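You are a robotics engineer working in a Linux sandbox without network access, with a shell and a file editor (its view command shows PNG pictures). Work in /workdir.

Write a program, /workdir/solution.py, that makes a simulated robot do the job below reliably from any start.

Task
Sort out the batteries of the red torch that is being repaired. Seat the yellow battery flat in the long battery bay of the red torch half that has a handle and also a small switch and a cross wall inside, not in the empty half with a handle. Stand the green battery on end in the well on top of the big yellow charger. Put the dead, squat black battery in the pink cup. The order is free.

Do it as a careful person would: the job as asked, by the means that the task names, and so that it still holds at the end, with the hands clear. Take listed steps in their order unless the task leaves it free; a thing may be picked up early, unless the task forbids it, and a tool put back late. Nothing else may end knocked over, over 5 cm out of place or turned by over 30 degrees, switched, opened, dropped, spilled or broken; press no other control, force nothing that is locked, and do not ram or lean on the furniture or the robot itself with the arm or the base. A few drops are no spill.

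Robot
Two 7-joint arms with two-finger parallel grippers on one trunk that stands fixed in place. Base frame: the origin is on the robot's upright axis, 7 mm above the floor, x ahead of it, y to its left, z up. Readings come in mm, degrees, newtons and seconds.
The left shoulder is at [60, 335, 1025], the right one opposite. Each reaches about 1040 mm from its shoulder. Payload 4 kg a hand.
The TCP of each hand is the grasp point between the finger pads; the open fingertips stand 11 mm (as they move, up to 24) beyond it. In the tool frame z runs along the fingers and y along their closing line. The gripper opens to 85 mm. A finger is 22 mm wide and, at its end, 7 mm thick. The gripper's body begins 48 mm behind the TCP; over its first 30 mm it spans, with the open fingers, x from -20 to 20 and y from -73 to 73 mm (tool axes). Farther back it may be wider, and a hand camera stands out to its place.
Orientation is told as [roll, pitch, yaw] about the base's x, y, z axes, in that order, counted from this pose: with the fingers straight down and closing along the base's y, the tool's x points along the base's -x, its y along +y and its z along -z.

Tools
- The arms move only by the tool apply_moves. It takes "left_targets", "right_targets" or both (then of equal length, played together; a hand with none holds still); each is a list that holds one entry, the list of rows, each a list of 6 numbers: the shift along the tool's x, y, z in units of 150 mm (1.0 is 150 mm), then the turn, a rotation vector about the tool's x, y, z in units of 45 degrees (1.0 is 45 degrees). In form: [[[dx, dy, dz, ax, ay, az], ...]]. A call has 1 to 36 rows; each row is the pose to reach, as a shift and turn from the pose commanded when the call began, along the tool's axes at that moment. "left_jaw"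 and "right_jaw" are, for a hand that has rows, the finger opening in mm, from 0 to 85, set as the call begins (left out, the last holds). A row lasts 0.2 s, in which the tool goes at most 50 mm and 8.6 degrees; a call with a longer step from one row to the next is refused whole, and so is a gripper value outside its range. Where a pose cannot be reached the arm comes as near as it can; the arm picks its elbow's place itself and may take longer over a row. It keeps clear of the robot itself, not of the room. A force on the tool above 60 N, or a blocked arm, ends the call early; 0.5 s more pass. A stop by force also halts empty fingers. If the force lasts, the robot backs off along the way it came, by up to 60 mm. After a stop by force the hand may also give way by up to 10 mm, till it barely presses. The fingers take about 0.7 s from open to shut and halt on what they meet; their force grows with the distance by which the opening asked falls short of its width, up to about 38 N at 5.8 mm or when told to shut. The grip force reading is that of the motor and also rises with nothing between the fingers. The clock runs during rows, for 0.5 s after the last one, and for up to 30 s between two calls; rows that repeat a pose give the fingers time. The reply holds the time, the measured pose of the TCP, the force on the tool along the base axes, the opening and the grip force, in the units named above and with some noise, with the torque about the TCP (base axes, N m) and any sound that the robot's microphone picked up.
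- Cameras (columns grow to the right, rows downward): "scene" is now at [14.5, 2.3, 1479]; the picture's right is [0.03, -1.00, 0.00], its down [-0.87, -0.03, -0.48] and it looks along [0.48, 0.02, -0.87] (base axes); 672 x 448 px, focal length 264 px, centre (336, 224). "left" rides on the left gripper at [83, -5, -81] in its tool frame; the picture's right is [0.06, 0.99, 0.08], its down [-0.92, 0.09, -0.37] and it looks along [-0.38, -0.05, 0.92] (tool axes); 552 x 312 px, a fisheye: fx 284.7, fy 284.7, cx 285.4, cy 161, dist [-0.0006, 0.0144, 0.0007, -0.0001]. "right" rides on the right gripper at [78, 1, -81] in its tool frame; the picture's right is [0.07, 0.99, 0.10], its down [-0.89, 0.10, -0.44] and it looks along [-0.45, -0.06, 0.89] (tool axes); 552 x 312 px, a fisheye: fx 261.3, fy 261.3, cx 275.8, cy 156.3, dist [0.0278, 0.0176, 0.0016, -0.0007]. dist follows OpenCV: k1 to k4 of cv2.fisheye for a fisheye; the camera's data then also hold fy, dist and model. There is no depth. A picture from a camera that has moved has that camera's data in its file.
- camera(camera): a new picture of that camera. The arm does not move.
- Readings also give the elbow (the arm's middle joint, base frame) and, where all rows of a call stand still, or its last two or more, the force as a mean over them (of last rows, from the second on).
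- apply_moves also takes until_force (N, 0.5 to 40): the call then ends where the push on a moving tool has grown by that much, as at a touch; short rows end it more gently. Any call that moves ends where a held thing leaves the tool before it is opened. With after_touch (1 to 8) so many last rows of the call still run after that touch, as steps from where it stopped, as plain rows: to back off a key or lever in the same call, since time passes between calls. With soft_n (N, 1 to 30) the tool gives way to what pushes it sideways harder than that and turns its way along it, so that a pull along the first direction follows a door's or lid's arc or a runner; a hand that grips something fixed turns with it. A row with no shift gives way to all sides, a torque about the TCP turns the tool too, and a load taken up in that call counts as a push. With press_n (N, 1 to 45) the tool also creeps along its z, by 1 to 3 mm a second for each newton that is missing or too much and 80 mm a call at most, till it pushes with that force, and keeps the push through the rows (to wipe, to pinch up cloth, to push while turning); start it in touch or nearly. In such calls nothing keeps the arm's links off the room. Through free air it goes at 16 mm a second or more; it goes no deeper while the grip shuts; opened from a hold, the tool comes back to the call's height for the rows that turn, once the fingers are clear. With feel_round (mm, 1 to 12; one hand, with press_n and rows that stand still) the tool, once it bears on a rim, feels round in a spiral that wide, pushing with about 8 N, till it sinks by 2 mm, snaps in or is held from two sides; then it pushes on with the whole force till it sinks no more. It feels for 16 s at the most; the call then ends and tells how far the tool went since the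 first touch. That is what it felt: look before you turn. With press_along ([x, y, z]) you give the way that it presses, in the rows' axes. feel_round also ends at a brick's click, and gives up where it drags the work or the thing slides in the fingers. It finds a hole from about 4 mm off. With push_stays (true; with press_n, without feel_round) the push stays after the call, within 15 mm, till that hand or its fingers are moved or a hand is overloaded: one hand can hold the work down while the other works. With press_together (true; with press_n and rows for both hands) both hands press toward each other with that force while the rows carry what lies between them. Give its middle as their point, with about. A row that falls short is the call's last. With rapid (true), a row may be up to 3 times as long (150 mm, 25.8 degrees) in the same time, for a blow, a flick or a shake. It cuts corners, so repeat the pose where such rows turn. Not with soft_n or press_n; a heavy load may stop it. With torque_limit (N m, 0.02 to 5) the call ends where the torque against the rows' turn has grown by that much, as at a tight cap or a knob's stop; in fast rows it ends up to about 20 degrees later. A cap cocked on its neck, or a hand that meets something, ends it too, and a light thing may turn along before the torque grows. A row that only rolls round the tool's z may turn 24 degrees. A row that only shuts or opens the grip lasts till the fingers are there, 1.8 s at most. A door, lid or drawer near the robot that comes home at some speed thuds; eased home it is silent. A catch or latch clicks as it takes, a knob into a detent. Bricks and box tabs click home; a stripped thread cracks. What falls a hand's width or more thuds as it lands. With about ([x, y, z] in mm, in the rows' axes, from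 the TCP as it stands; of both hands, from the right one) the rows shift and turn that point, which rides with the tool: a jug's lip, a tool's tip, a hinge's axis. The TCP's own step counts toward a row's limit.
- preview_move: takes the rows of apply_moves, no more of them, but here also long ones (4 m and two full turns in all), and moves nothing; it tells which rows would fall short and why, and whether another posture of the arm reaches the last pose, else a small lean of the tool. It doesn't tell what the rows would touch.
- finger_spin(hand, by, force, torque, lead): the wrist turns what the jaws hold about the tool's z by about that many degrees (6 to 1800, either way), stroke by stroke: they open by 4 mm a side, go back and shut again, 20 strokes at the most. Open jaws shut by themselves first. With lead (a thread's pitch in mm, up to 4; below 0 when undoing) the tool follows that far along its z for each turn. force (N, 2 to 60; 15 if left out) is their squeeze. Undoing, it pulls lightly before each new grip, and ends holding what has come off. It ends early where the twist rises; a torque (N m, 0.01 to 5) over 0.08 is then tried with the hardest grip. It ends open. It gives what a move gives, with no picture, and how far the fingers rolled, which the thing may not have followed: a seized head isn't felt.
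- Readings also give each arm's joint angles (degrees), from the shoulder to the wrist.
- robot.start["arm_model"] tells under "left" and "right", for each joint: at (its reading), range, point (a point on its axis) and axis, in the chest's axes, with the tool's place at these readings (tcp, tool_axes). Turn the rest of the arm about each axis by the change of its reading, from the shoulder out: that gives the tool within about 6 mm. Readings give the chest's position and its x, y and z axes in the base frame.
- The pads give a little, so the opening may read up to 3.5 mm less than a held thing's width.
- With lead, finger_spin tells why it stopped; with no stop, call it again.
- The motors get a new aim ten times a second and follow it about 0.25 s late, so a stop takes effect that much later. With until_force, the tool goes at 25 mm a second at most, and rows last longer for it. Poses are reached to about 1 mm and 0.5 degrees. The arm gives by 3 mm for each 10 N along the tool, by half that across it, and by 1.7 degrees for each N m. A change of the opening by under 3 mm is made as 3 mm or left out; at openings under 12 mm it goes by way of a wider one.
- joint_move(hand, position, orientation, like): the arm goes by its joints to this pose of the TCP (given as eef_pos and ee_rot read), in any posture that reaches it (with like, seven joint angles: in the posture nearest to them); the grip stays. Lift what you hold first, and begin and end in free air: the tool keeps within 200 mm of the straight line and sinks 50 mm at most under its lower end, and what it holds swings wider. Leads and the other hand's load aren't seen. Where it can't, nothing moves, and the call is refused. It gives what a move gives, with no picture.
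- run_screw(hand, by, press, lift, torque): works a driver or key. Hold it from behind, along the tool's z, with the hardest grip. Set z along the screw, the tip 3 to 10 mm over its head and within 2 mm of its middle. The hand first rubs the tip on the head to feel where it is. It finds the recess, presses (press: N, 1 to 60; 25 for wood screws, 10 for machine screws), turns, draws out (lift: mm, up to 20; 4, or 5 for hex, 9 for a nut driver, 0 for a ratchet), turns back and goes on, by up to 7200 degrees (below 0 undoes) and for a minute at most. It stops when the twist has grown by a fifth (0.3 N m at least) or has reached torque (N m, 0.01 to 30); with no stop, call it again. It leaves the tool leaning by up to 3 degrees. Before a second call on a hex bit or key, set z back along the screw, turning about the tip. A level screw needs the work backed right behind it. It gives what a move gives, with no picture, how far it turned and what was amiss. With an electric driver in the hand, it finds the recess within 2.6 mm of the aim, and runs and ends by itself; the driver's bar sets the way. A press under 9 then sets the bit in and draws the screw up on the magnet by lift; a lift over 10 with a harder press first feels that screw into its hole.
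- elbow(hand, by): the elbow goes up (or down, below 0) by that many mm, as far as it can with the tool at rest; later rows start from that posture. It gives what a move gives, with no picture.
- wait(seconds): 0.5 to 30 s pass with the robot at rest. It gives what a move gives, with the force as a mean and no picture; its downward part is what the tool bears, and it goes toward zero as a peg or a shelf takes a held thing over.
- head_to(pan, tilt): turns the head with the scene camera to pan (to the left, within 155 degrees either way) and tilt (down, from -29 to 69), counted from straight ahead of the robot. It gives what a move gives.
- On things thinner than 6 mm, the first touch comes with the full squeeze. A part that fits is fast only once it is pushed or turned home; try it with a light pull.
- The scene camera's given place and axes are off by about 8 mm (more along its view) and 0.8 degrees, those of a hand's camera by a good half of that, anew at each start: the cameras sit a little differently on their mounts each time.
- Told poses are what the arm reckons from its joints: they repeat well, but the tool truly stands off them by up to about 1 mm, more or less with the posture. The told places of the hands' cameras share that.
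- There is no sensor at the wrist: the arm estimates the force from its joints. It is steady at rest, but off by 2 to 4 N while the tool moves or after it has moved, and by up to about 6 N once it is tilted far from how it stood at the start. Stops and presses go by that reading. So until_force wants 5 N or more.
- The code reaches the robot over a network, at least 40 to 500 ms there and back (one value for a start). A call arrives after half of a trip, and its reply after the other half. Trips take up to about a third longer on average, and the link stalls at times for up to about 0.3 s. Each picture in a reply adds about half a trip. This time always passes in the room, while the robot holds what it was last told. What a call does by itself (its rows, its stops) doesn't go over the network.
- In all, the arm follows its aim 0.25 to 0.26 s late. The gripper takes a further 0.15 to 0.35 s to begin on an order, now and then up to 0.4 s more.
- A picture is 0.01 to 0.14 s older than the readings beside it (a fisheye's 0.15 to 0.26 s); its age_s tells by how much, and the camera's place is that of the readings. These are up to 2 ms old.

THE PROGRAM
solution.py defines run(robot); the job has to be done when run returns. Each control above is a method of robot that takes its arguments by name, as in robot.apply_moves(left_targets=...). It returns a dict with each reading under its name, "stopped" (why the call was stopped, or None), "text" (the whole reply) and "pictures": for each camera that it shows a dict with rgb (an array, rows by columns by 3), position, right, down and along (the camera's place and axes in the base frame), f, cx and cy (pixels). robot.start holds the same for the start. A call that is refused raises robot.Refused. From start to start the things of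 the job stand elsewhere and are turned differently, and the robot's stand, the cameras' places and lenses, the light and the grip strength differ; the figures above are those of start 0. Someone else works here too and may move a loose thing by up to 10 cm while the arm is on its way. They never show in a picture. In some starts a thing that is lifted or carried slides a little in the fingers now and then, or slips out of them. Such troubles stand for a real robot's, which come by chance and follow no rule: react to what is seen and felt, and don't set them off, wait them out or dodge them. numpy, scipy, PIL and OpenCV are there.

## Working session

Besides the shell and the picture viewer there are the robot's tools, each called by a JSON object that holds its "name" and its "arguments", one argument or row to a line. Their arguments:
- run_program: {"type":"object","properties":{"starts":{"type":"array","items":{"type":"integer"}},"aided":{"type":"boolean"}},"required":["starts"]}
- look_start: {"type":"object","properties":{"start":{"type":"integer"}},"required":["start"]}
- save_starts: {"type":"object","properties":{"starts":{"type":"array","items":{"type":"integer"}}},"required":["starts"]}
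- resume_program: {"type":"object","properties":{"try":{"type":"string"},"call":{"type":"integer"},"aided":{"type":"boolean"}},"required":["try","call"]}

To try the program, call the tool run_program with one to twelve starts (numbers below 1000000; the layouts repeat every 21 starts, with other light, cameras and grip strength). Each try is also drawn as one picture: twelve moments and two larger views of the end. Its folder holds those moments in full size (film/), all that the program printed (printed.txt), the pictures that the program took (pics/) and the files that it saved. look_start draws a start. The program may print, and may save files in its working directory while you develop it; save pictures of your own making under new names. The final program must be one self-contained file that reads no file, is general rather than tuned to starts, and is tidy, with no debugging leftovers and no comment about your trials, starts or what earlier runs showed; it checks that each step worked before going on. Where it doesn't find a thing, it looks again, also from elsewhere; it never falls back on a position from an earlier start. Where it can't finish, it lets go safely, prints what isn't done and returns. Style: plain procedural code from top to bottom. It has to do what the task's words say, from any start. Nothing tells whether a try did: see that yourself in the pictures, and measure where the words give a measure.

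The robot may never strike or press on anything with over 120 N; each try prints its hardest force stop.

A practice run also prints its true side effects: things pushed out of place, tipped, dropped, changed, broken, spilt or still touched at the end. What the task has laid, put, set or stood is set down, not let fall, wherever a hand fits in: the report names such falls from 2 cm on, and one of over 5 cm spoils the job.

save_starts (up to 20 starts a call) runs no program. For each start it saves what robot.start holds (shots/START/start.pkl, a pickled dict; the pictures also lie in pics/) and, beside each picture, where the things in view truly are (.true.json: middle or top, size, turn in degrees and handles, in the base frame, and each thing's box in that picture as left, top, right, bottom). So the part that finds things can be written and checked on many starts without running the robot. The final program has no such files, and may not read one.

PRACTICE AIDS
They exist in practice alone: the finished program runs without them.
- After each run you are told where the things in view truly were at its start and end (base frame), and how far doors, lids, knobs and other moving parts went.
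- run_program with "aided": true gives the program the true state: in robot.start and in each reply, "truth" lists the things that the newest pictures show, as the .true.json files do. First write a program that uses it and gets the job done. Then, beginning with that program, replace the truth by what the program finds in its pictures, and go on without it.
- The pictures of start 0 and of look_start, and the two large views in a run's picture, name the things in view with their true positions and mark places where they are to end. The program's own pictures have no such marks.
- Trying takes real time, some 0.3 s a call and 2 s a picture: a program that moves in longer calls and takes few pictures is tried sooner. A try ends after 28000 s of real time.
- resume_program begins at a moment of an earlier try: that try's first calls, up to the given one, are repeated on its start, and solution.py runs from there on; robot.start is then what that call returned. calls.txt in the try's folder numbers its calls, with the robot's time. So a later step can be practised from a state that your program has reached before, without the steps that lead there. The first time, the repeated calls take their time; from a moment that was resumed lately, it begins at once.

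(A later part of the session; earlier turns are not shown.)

View /workdir/v/scene0.png

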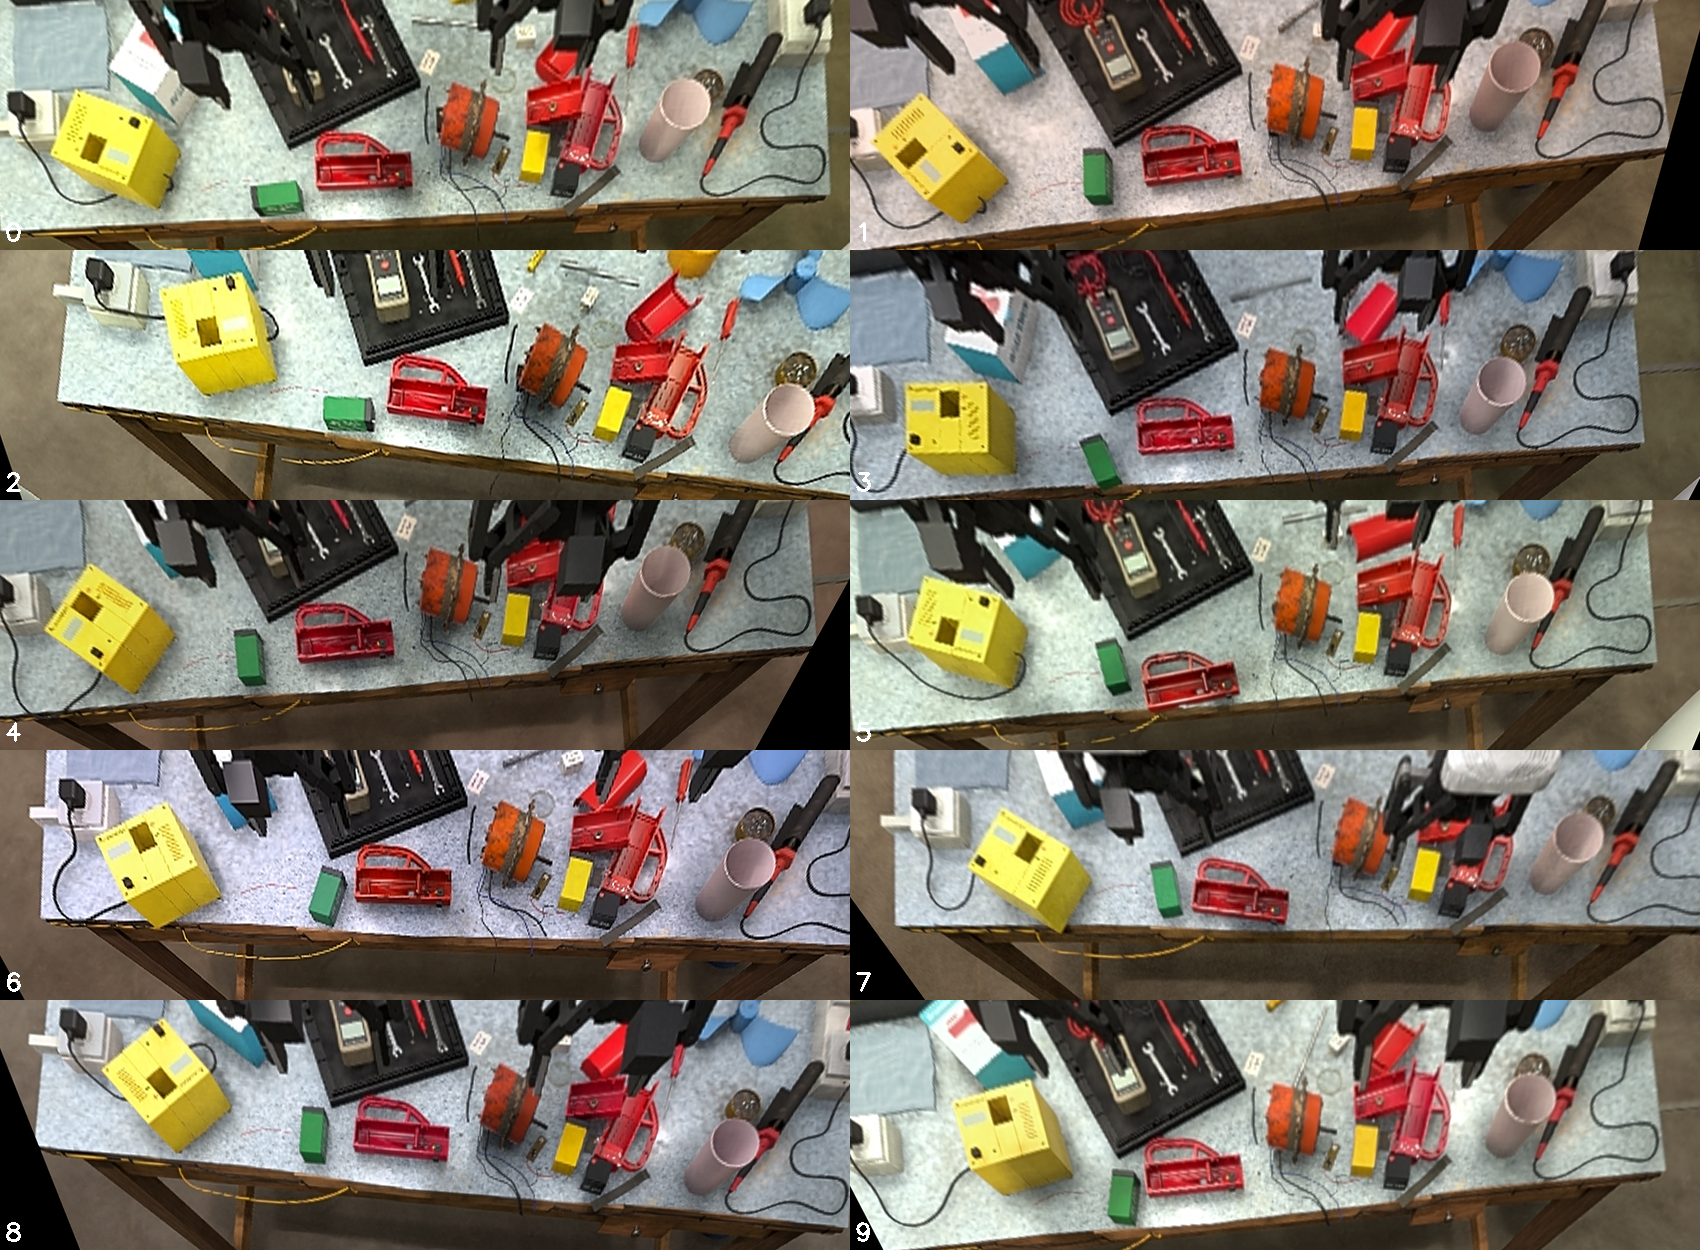

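View /workdir/v/left0.png

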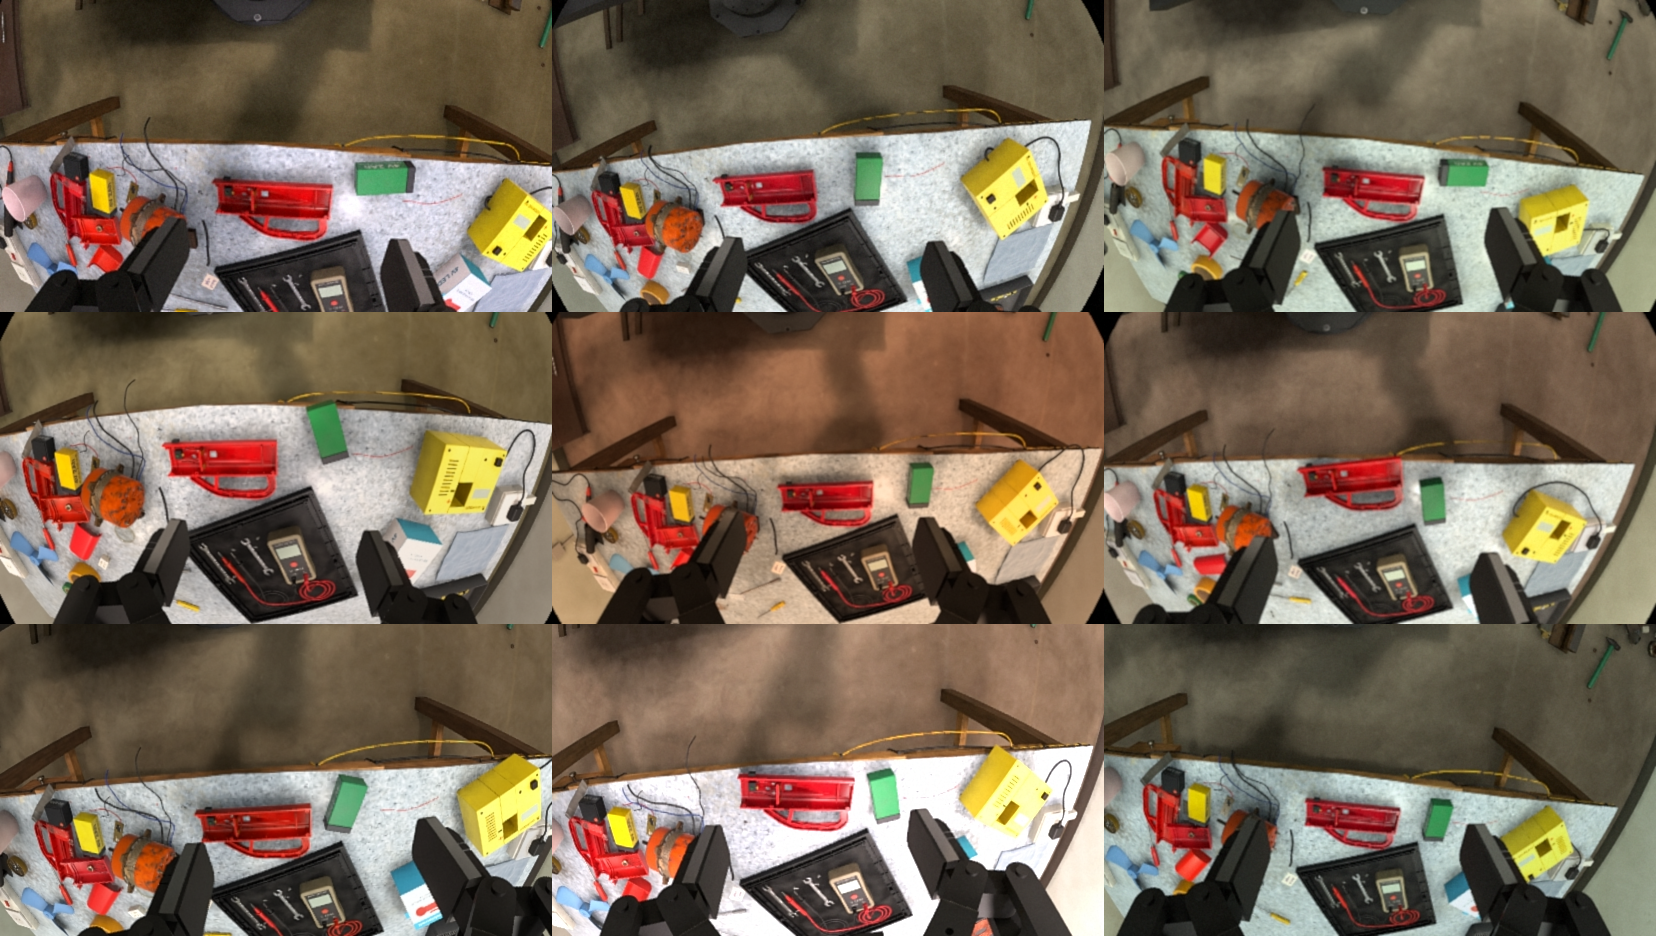

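View /workdir/v/right0.png

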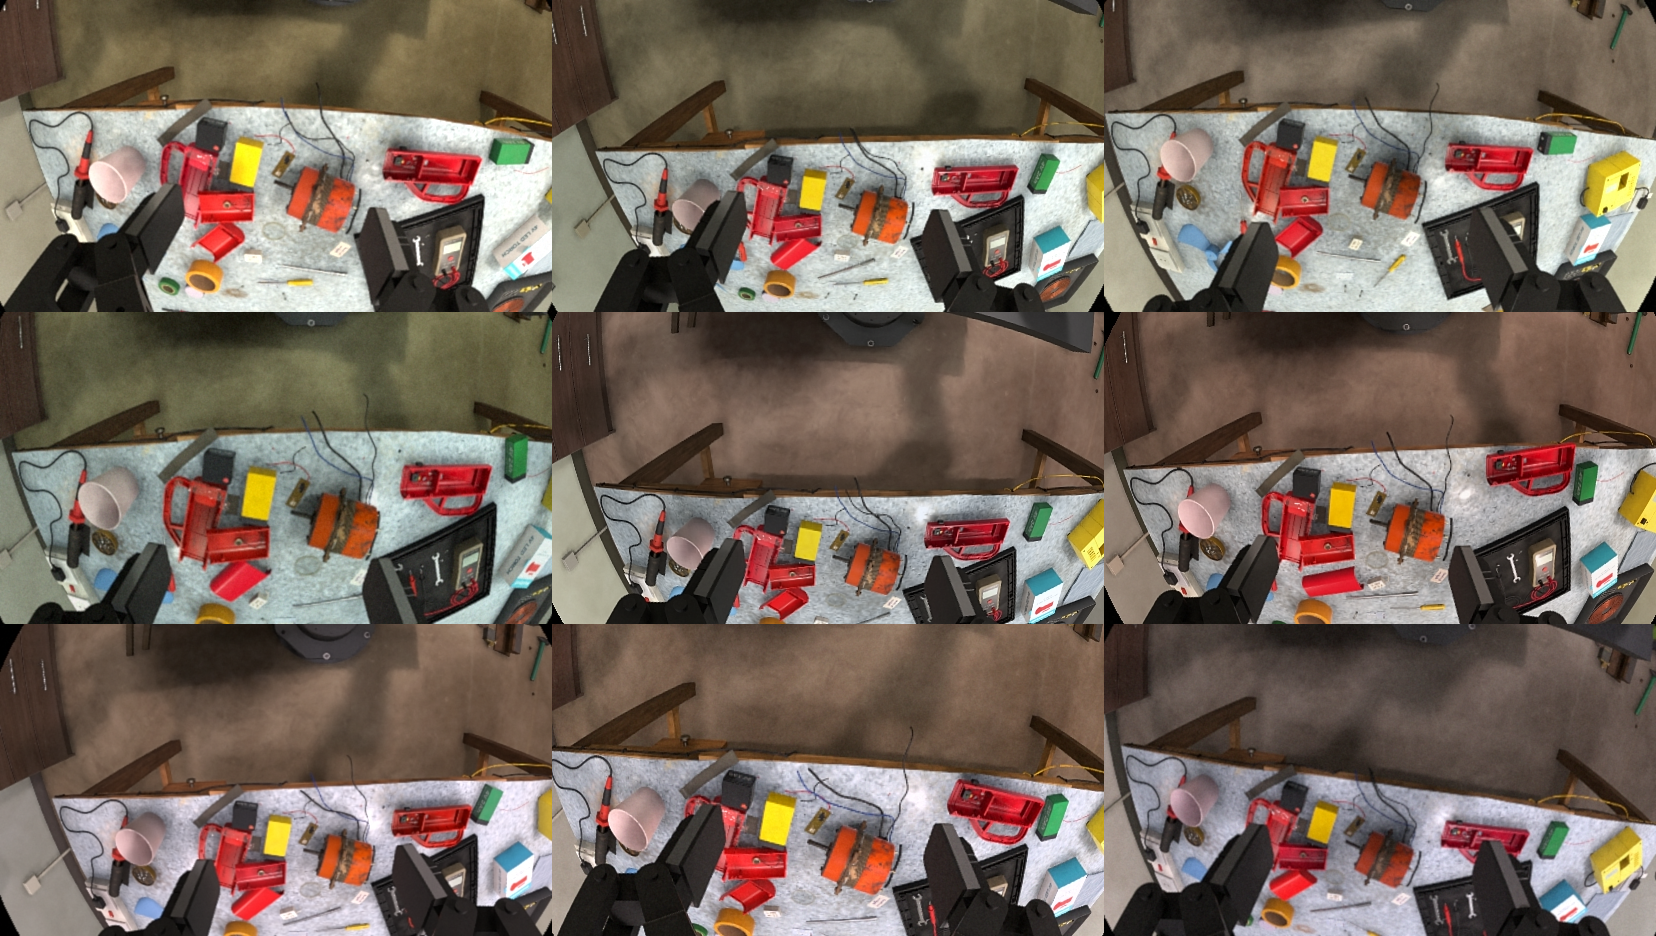

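```bash
cd /workdir; cat > base0.py <<'E'
import numpy as np, cv2, pickle, time
from scipy.spatial.transform import Rotation as Rot
DOWN=np.diag([-1.,1,-1])
S={}
def ori(yaw,tilt=0):
    return Rot.from_euler('ZY',[yaw,tilt],degrees=True).as_matrix()@DOWN
def pose(h):
    r=S['r']
    return np.array(r[h+'_eef_pos'],float),Rot.from_euler('xyz',r[h+'_ee_rot'],degrees=True).as_matrix()@DOWN
def rows_to(h,p,R):
    p0,R0=pose(h)
    d=R0.T@(np.array(p)-p0); w=Rot.from_matrix(R0.T@R).as_rotvec(degrees=True)
    n=max(1,int(np.ceil(max(np.linalg.norm(d)/40,np.linalg.norm(w)/8))))
    return [[*(d*k/n/150),*(w*k/n/45)] for k in range(1,n+1)]
def move(h,p,R,jaw=None,**kw):
    rows=rows_to(h,p,R); rows.append(rows[-1])
    a={h+'_targets':[[list(map(float,r)) for r in rows]]}
    if jaw is not None: a[h+'_jaw']=jaw
    r=S['robot'].apply_moves(**a,**kw); S['r']=r
    print('move',h,np.round(p,1),'->',r[h+'_eef_pos'],r[h+'_ee_rot'],r[h+'_joint angles'],r[h+'_force'],r['stopped'],list(r.get('pictures',{})),r['t'])
    return r
def snap(c):
    r=S['robot'].camera(camera=c)
    S.setdefault('log',[]).append((c,r))
    return r
E
cat base0.py > solution.py; cat >> solution.py <<'E'
def view(h,target,dist,yaw,tilt):
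    R=ori(yaw,tilt)
    cam=np.array([80,0,-81.]); al=np.array([-.3,0,.954])
    p=np.array(target)-R@(cam+al*dist)
    move(h,p,R); snap(h)
def run(robot):
    S['robot']=robot; S['r']=robot.start
    T={t['name']:t for t in robot.start['truth']} if isinstance(robot.start['truth'],list) else robot.start['truth']
    print(T)
    r=robot.head_to(pan=0,tilt=50); print(r['text'])
    r=snap('scene'); print(r['text'], r.keys())
    bay=T['torch battery bay']['top']; g=T['green battery']['centre']; w=T['charger well']['top']
    y=T['yellow battery']['centre']; b=T['black battery']['centre']; c=T['heap s cup']['top']
    view('left',bay,300,0,0); print(S['r']['text'])
    print(robot.preview_move(left_targets=[[[0,0,0,0,0,2.]]]))
    print(robot.preview_move(left_targets=[[[-1,0,0,0,0,0],[-3,0,0,0,0,0]]]))
    print(robot.preview_move(left_targets=[[[-.1,0,0,0,0,0]]]))
    view('left',bay,180,0,10)
    view('left',bay,190,60,0)
    view('left',bay,190,120,0)
    view('left',bay,190,180,-10)
    view('left',g,170,180,0)
    view('left',g,190,260,-20)
    view('left',g,300,180,0)
    view('left',w,250,180,0)
    view('left',w,230,120,15)
    view('left',w,250,70,0)
    view('right',y,300,0,0)
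    view('right',y,230,-60,0)
    view('right',b,190,-60,10)
    view('right',b,200,-120,0)
    view('right',b,200,-180,0)
    view('right',b,320,-180,0)
    view('right',c,320,-180,10)
    view('right',c,320,-120,-10)
    view('right',c,320,-60,-20)
    snap('scene')
    pickle.dump(S['log'],open('log.pkl','wb'))
E
```

```text
(no output)
```

{"name": "run_program", "arguments": {
  "starts": [0],
  "aided": true
}}

```text
start 0: the program ran to its end; ended at 57 s after 46 calls; force stops 0; side effects: none; picture: runs/003_start0/film.png
truly, at the start (base frame, mm): yellow battery middle [603.0, -169.0, 768.0], turned -9.0 degrees; torch battery bay top [563.0, 192.0, 758.0], turned -87.0 degrees; green battery middle [510.0, 346.0, 768.0], turned 98.0 degrees; charger well top [560.0, 652.0, 785.0], turned 67.0 degrees; tool stand middle [1182.0, 226.0, 779.0], turned -176.0 degrees; black battery middle [550.0, -230.0, 770.0], turned -98.0 degrees; heap s cup top [632.0, -421.0, 757.0], turned -99.0 degrees; motor shaft middle [620.0, -99.0, 790.0], turned to 0.0 degrees (shut 0.0, open 360.0); fan motor middle [632.0, -31.0, 804.0], turned -100.0 degrees; black wire middle [544.0, -114.0, 755.0]; motor lead middle [550.0, -35.0, 760.0]; motor cable middle [526.0, -29.0, 754.0]; motor lead middle [551.0, -47.0, 758.0]; red wire middle [554.0, -117.0, 754.0]; torch switch middle [535.0, 98.0, 769.0], slid to 0.0 (shut 0.0, open 8.0); torch case middle [586.0, 173.0, 766.0], turned -87.0 degrees
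truly, at the end (base frame, mm): yellow battery middle [603.0, -169.0, 768.0], turned -9.0 degrees; torch battery bay top [563.0, 192.0, 758.0], turned -87.0 degrees; green battery middle [510.0, 346.0, 768.0], turned 98.0 degrees; charger well top [560.0, 652.0, 785.0], turned 67.0 degrees; tool stand middle [1182.0, 226.0, 779.0], turned -176.0 degrees; black battery middle [550.0, -230.0, 770.0], turned -98.0 degrees; charger switch middle [603.0, 573.0, 833.0], slid to -0.0 (shut 0.0, open 12.0); battery charger middle [581.0, 638.0, 791.0], turned 69.0 degrees; charger cord middle [546.0, 709.0, 765.0]; plastic cup middle [632.0, -421.0, 798.0], turned -99.0 degrees; torch cover middle [665.0, -289.0, 766.0], turned -17.0 degrees; torch strap middle [539.0, -289.0, 754.0], its own corners [[591.0, -335.0, 754.0], [505.0, -230.0, 754.0], [489.0, -243.0, 751.0], [575.0, -348.0, 754.0]], 100% lying open; charger plug middle [660.0, 812.0, 795.0], turned -87.0 degrees; torn strap end middle [626.0, -214.0, 754.0], its own corners [[605.0, -222.0, 754.0], [644.0, -228.0, 754.0], [647.0, -207.0, 754.0], [608.0, -201.0, 754.0]], 100% lying open; carton flap middle [755.0, 550.0, 818.0], turned to -0.0 degrees (shut 0.0, open 150.0); torch head middle [686.0, -202.0, 780.0], turned -91.0 degrees
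truly, parts that move: motor shaft turns from 0 (shut) to 360 (open) degrees: 0 at the start, 0 to 0 on the way, 0 at the end; torch switch slides from 0 (shut) to 8 (open) mm: 0 at the start, 0 to 0 on the way, 0 at the end; minus contact spring slides from 0 (shut) to 3 (open) mm: -0 at the start, -0 to -0 on the way, -0 at the end; plus contact spring slides from 0 (shut) to 3 (open) mm: -0 at the start, -0 to -0 on the way, -0 at the end; meter power key slides from 0 (shut) to 2 (open) mm: -0 at the start, -0 to -0 on the way, -0 at the end; charger switch slides from 0 (shut) to 12 (open) mm: -0 at the start, -0 to -0 on the way, -0 at the end; carton flap turns from 0 (shut) to 150 (open) degrees: -0 at the start, -0 to -0 on the way, -0 at the end
 120.2] [23.6, 37.8, 16.5, 90.5, -12.5, 53.5, 56.9] [0.1, -1.0, 1.5] None [] 12.3
move left [557.8 192.  860.7] -> [558.3, 192.4, 860.1] [-0.3, -10.1, 179.8] [30.2, 47.4, 30.9, 75.8, -24.0, 73.6, 3.5] [-1.7, 0.7, 1.1] None [] 15.2
move left [481.  346.  849.2] -> [479.4, 345.6, 848.7] [0.2, -0.1, -179.6] [20.2, 32.1, 32.5, 108.8, -23.8, 45.9, 24.9] [-1.8, 0.7, 1.4] None [] 17.4
move left [512.2 358.5 870.1] -> [513.2, 358.5, 870.4] [0.0, -20.0, -100.3] [10.8, 41.9, 43.7, 94.9, -45.3, 73.9, -30.3] [-1.0, -1.0, 2.2] None [] 21.0
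move left [520.  346.  973.2] -> [520.2, 345.4, 973.0] [-0.1, 0.0, 180.0] [22.2, 26.5, 36.4, 90.5, -16.4, 68.4, 17.3] [-1.3, 1.4, -0.2] None [] 24.4
move left [555.  652.  942.5] -> [554.4, 652.5, 942.2] [-0.1, -0.1, -179.9] [-17.7, 45.2, 33.9, 63.0, -23.7, 78.2, 48.0] [-1.4, 1.0, 0.8] None [] 27.4
move left [536.8 692.2 915.9] -> [536.8, 691.4, 915.9] [-0.4, 15.4, 119.8] [-39.0, 47.9, 13.5, 59.8, -25.1, 79.0, 114.8] [-0.3, 0.0, 0.9] None [] 30.3
move left [561.7 656.7 942.5] -> [561.9, 657.1, 942.8] [0.1, -0.1, 70.2] [-28.7, 44.2, 9.9, 59.7, -7.0, 76.6, 147.2] [0.6, 2.2, 0.1] None [] 33.0
move right [ 593.  -169.   973.2] -> [593.1, -168.9, 972.9] [0.0, 0.1, -0.1] [7.7, 38.3, -17.7, 67.0, 11.1, 76.3, 155.6] [-0.3, -0.7, 1.4] None [] 35.2
move right [ 608.5 -178.5  906.4] -> [608.6, -178.6, 907.0] [0.2, -0.2, -60.1] [14.4, 41.5, -1.9, 71.7, 1.6, 66.5, 103.5] [0.5, -1.2, 1.5] None [] 38.1
move right [ 570.  -264.7  864.7] -> [570.0, -265.1, 864.4] [-0.2, 10.2, -59.9] [-2.5, 41.5, -7.5, 82.2, -4.6, 61.5, 119.2] [0.1, 0.1, 0.3] None [] 40.1
move right [ 540.  -247.3  879.8] -> [540.3, -246.9, 879.9] [0.4, 0.1, -120.0] [18.3, 33.6, 13.1, 93.2, -8.8, 53.8, 57.9] [-1.0, 0.1, 1.7] None [] 43.0
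move right [ 530.  -230.   879.8] -> [529.7, -230.2, 879.7] [-0.3, -0.4, 179.8] [30.3, 35.0, 29.2, 94.4, -20.1, 56.2, 5.7] [0.3, 0.2, 1.8] None [] 45.9
move right [ 566.  -230.   994.3] -> [565.8, -229.7, 994.9] [0.0, 0.0, -179.8] [28.7, 32.0, 30.4, 75.8, -15.9, 76.4, 1.8] [-0.2, 0.2, 1.4] None [] 47.9
move right [ 608.8 -421.   980.7] -> [609.2, -420.9, 980.9] [0.1, 9.9, 179.9] [8.1, 31.3, 30.8, 80.7, -20.6, 63.4, 25.5] [0.3, 0.4, 1.0] None [] 50.2
move right [ 659.4 -373.6  975.1] -> [659.4, -372.9, 975.6] [0.2, -10.1, -119.8] [7.7, 48.3, 20.0, 47.5, -5.4, 89.9, 66.8] [0.4, -0.5, 0.6] None [] 53.2
move right [ 586.1 -341.5  962.3] -> [586.2, -340.9, 962.4] [0.0, -20.0, -59.9] [17.2, 28.4, 11.7, 88.8, 15.4, 56.4, 105.1] [0.3, -0.3, 2.1] None [] 56.1
```

```bash
cd /workdir; ls runs/003_start0 runs/003_start0/pics | head -40; cut -c1-900 runs/003_start0/printed.txt | sed -n '2,70p' | grep -v '^move' | grep -v '^right\|^chest' | head -60; cat > m2.py <<'E'
import sys,glob,cv2,numpy as np
def mont(fs,out,cols=3,sc=1):
    ims=[]
    for f in fs:
        im=cv2.imread(f) if isinstance(f,str) else f
        if sc!=1: im=cv2.resize(im,None,fx=sc,fy=sc,interpolation=cv2.INTER_CUBIC if sc>1 else cv2.INTER_AREA)
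        if isinstance(f,str): cv2.putText(im,f.split('/')[-1],(3,14),0,.45,(255,255,0),1)
        ims.append(im)
    H=max(i.shape[0] for i in ims);W=max(i.shape[1] for i in ims)
    ims=[cv2.copyMakeBorder(i,0,H-i.shape[0],0,W-i.shape[1],0) for i in ims]
    while len(ims)%cols: ims.append(ims[0]*0)
    cv2.imwrite(out,np.vstack([np.hstack(ims[i:i+cols]) for i in range(0,len(ims),cols)]))
if __name__=='__main__':
    mont(sys.argv[4:],sys.argv[1],int(sys.argv[2]),float(sys.argv[3]))
E
python3 m2.py v/a.png 2 1.7 $(ls runs/003_start0/pics/*left.png | grep -v 000_ | sed -n 2,7p)
python3 m2.py v/b.png 2 1.7 $(ls runs/003_start0/pics/*left.png | grep -v 000_| sed -n 9,10p) $(ls runs/003_start0/pics/*right.png | grep -v 000_| sed -n '3p;5p;7p;9p')
```

```text
runs/003_start0:
calls.txt
film
film.png
log.pkl
pics
printed.txt
solution.py

runs/003_start0/pics:
000_left.json
000_left.png
000_right.json
000_right.png
000_scene.json
000_scene.png
002_scene.json
002_scene.png
004_left.json
004_left.png
009_left.json
009_left.png
012_left.json
012_left.png
015_left.json
015_left.png
017_left.json
017_left.png
020_left.json
020_left.png
022_left.json
022_left.png
025_left.json
025_left.png
027_left.json
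027_left.png
030_left.json
030_left.png
032_left.json
032_left.png
t: 1.3
left_eef_pos: [409.7, 208.6, 1081.5]
left_ee_rot: [0.0, 0.0, 0.0]
left_force: [0.2, 0.0, -0.2]
left_ft_torque: [-0.02, 0.02, 0.0]
left_grip_width: 85.1
left_grip_force: 0.0
left_joint angles: [2.7, 9.1, -19.3, 90.5, 3.0, 80.8, 157.7]
left_elbow: [125.1, 333.0, 1441.1]
head pan, tilt: [0.0, 49.9]
taken dict_keys(['stopped', 'text', 'taken', 'truth', 'pictures'])
t: 3.6
left_eef_pos: [553.4, 191.7, 963.2]
left_ee_rot: [0.0, 0.0, 0.0]
left_force: [-0.2, -0.7, 2.4]
left_ft_torque: [0.09, -0.13, 0.08]
left_grip_width: 85.1
left_grip_force: 0.1
left_joint angles: [5.2, 32.6, -17.4, 79.0, 9.8, 69.8, 156.6]
left_elbow: [285.0, 315.1, 1380.1]
left joints allow a turn about the tool's z of: [50.0, -360.0]
head pan, tilt: [0.0, 49.9]
{'stopped': None, 'text': 'left hand would fall short: row 1 (row 1: joint 6, 7 at its end (1 is at the shoulder); short by 2.0 mm and 25.0 degrees; another posture of the arm reaches the last pose)', 'left hand would fall short': 'row 1 (row 1: joint 6, 7 at its end (1 is at the shoulder); short by 2.0 mm and 25.0 degrees; another posture of the arm reaches the last pose)', 'truth': [{'name': 'yellow battery', 'centre': [603.0, -169.0, 768.0], 'size': [95.0, 44.0, 30.0], 'yaw': -9.0, 'tilt': 0, 'foot_top_z': [753.0, 783.0]}, {'name': 'torch battery bay', 'top': [563.0, 192.0, 758.0], 'size': [98.0, 48.0], 'yaw': -87.0}, {'name': 'green battery', 'centre': [510.0, 346.0, 768.0], 'size': [95.0, 44.0, 30.0], 'yaw': 98.0, 'tilt': 0, 'foot_top_z': [753.0, 783.0]}, {'name': 'charger well', 'top': [560.0, 652.0, 785.0], 'size': [36.0, 50.0], 'yaw': 67.0}, {'name': 'tool stand', 'centre': [1182
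{'stopped': None, 'text': 'left hand would fall short: row 2 (row 2: joint 4 at its end (1 is at the shoulder); short by 264.0 mm and 0.0 degrees; no clear posture reaches the last pose from here)', 'left hand would fall short': 'row 2 (row 2: joint 4 at its end (1 is at the shoulder); short by 264.0 mm and 0.0 degrees; no clear posture reaches the last pose from here)', 'truth': [{'name': 'yellow battery', 'centre': [603.0, -169.0, 768.0], 'size': [95.0, 44.0, 30.0], 'yaw': -9.0, 'tilt': 0, 'foot_top_z': [753.0, 783.0]}, {'name': 'torch battery bay', 'top': [563.0, 192.0, 758.0], 'size': [98.0, 48.0], 'yaw': -87.0}, {'name': 'green battery', 'centre': [510.0, 346.0, 768.0], 'size': [95.0, 44.0, 30.0], 'yaw': 98.0, 'tilt': 0, 'foot_top_z': [753.0, 783.0]}, {'name': 'charger well', 'top': [560.0, 652.0, 785.0], 'size': [36.0, 50.0], 'yaw': 67.0}, {'name': 'tool stand', 'centre': [1182.0, 
{'stopped': None, 'text': 'every row is in reach', 'every row is in reach': '', 'truth': [{'name': 'yellow battery', 'centre': [603.0, -169.0, 768.0], 'size': [95.0, 44.0, 30.0], 'yaw': -9.0, 'tilt': 0, 'foot_top_z': [753.0, 783.0]}, {'name': 'torch battery bay', 'top': [563.0, 192.0, 758.0], 'size': [98.0, 48.0], 'yaw': -87.0}, {'name': 'green battery', 'centre': [510.0, 346.0, 768.0], 'size': [95.0, 44.0, 30.0], 'yaw': 98.0, 'tilt': 0, 'foot_top_z': [753.0, 783.0]}, {'name': 'charger well', 'top': [560.0, 652.0, 785.0], 'size': [36.0, 50.0], 'yaw': 67.0}, {'name': 'tool stand', 'centre': [1182.0, 226.0, 779.0], 'size': [207.0, 108.0, 52.0], 'yaw': -176.0, 'tilt': 0, 'foot_top_z': [753.0, 805.0]}, {'name': 'black battery', 'centre': [550.0, -230.0, 770.0], 'size': [47.0, 50.0, 34.0], 'yaw': -98.0, 'tilt': 0, 'foot_top_z': [753.0, 787.0]}, {'name': 'heap s cup', 'top': [632.0, -421.0, 75
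```

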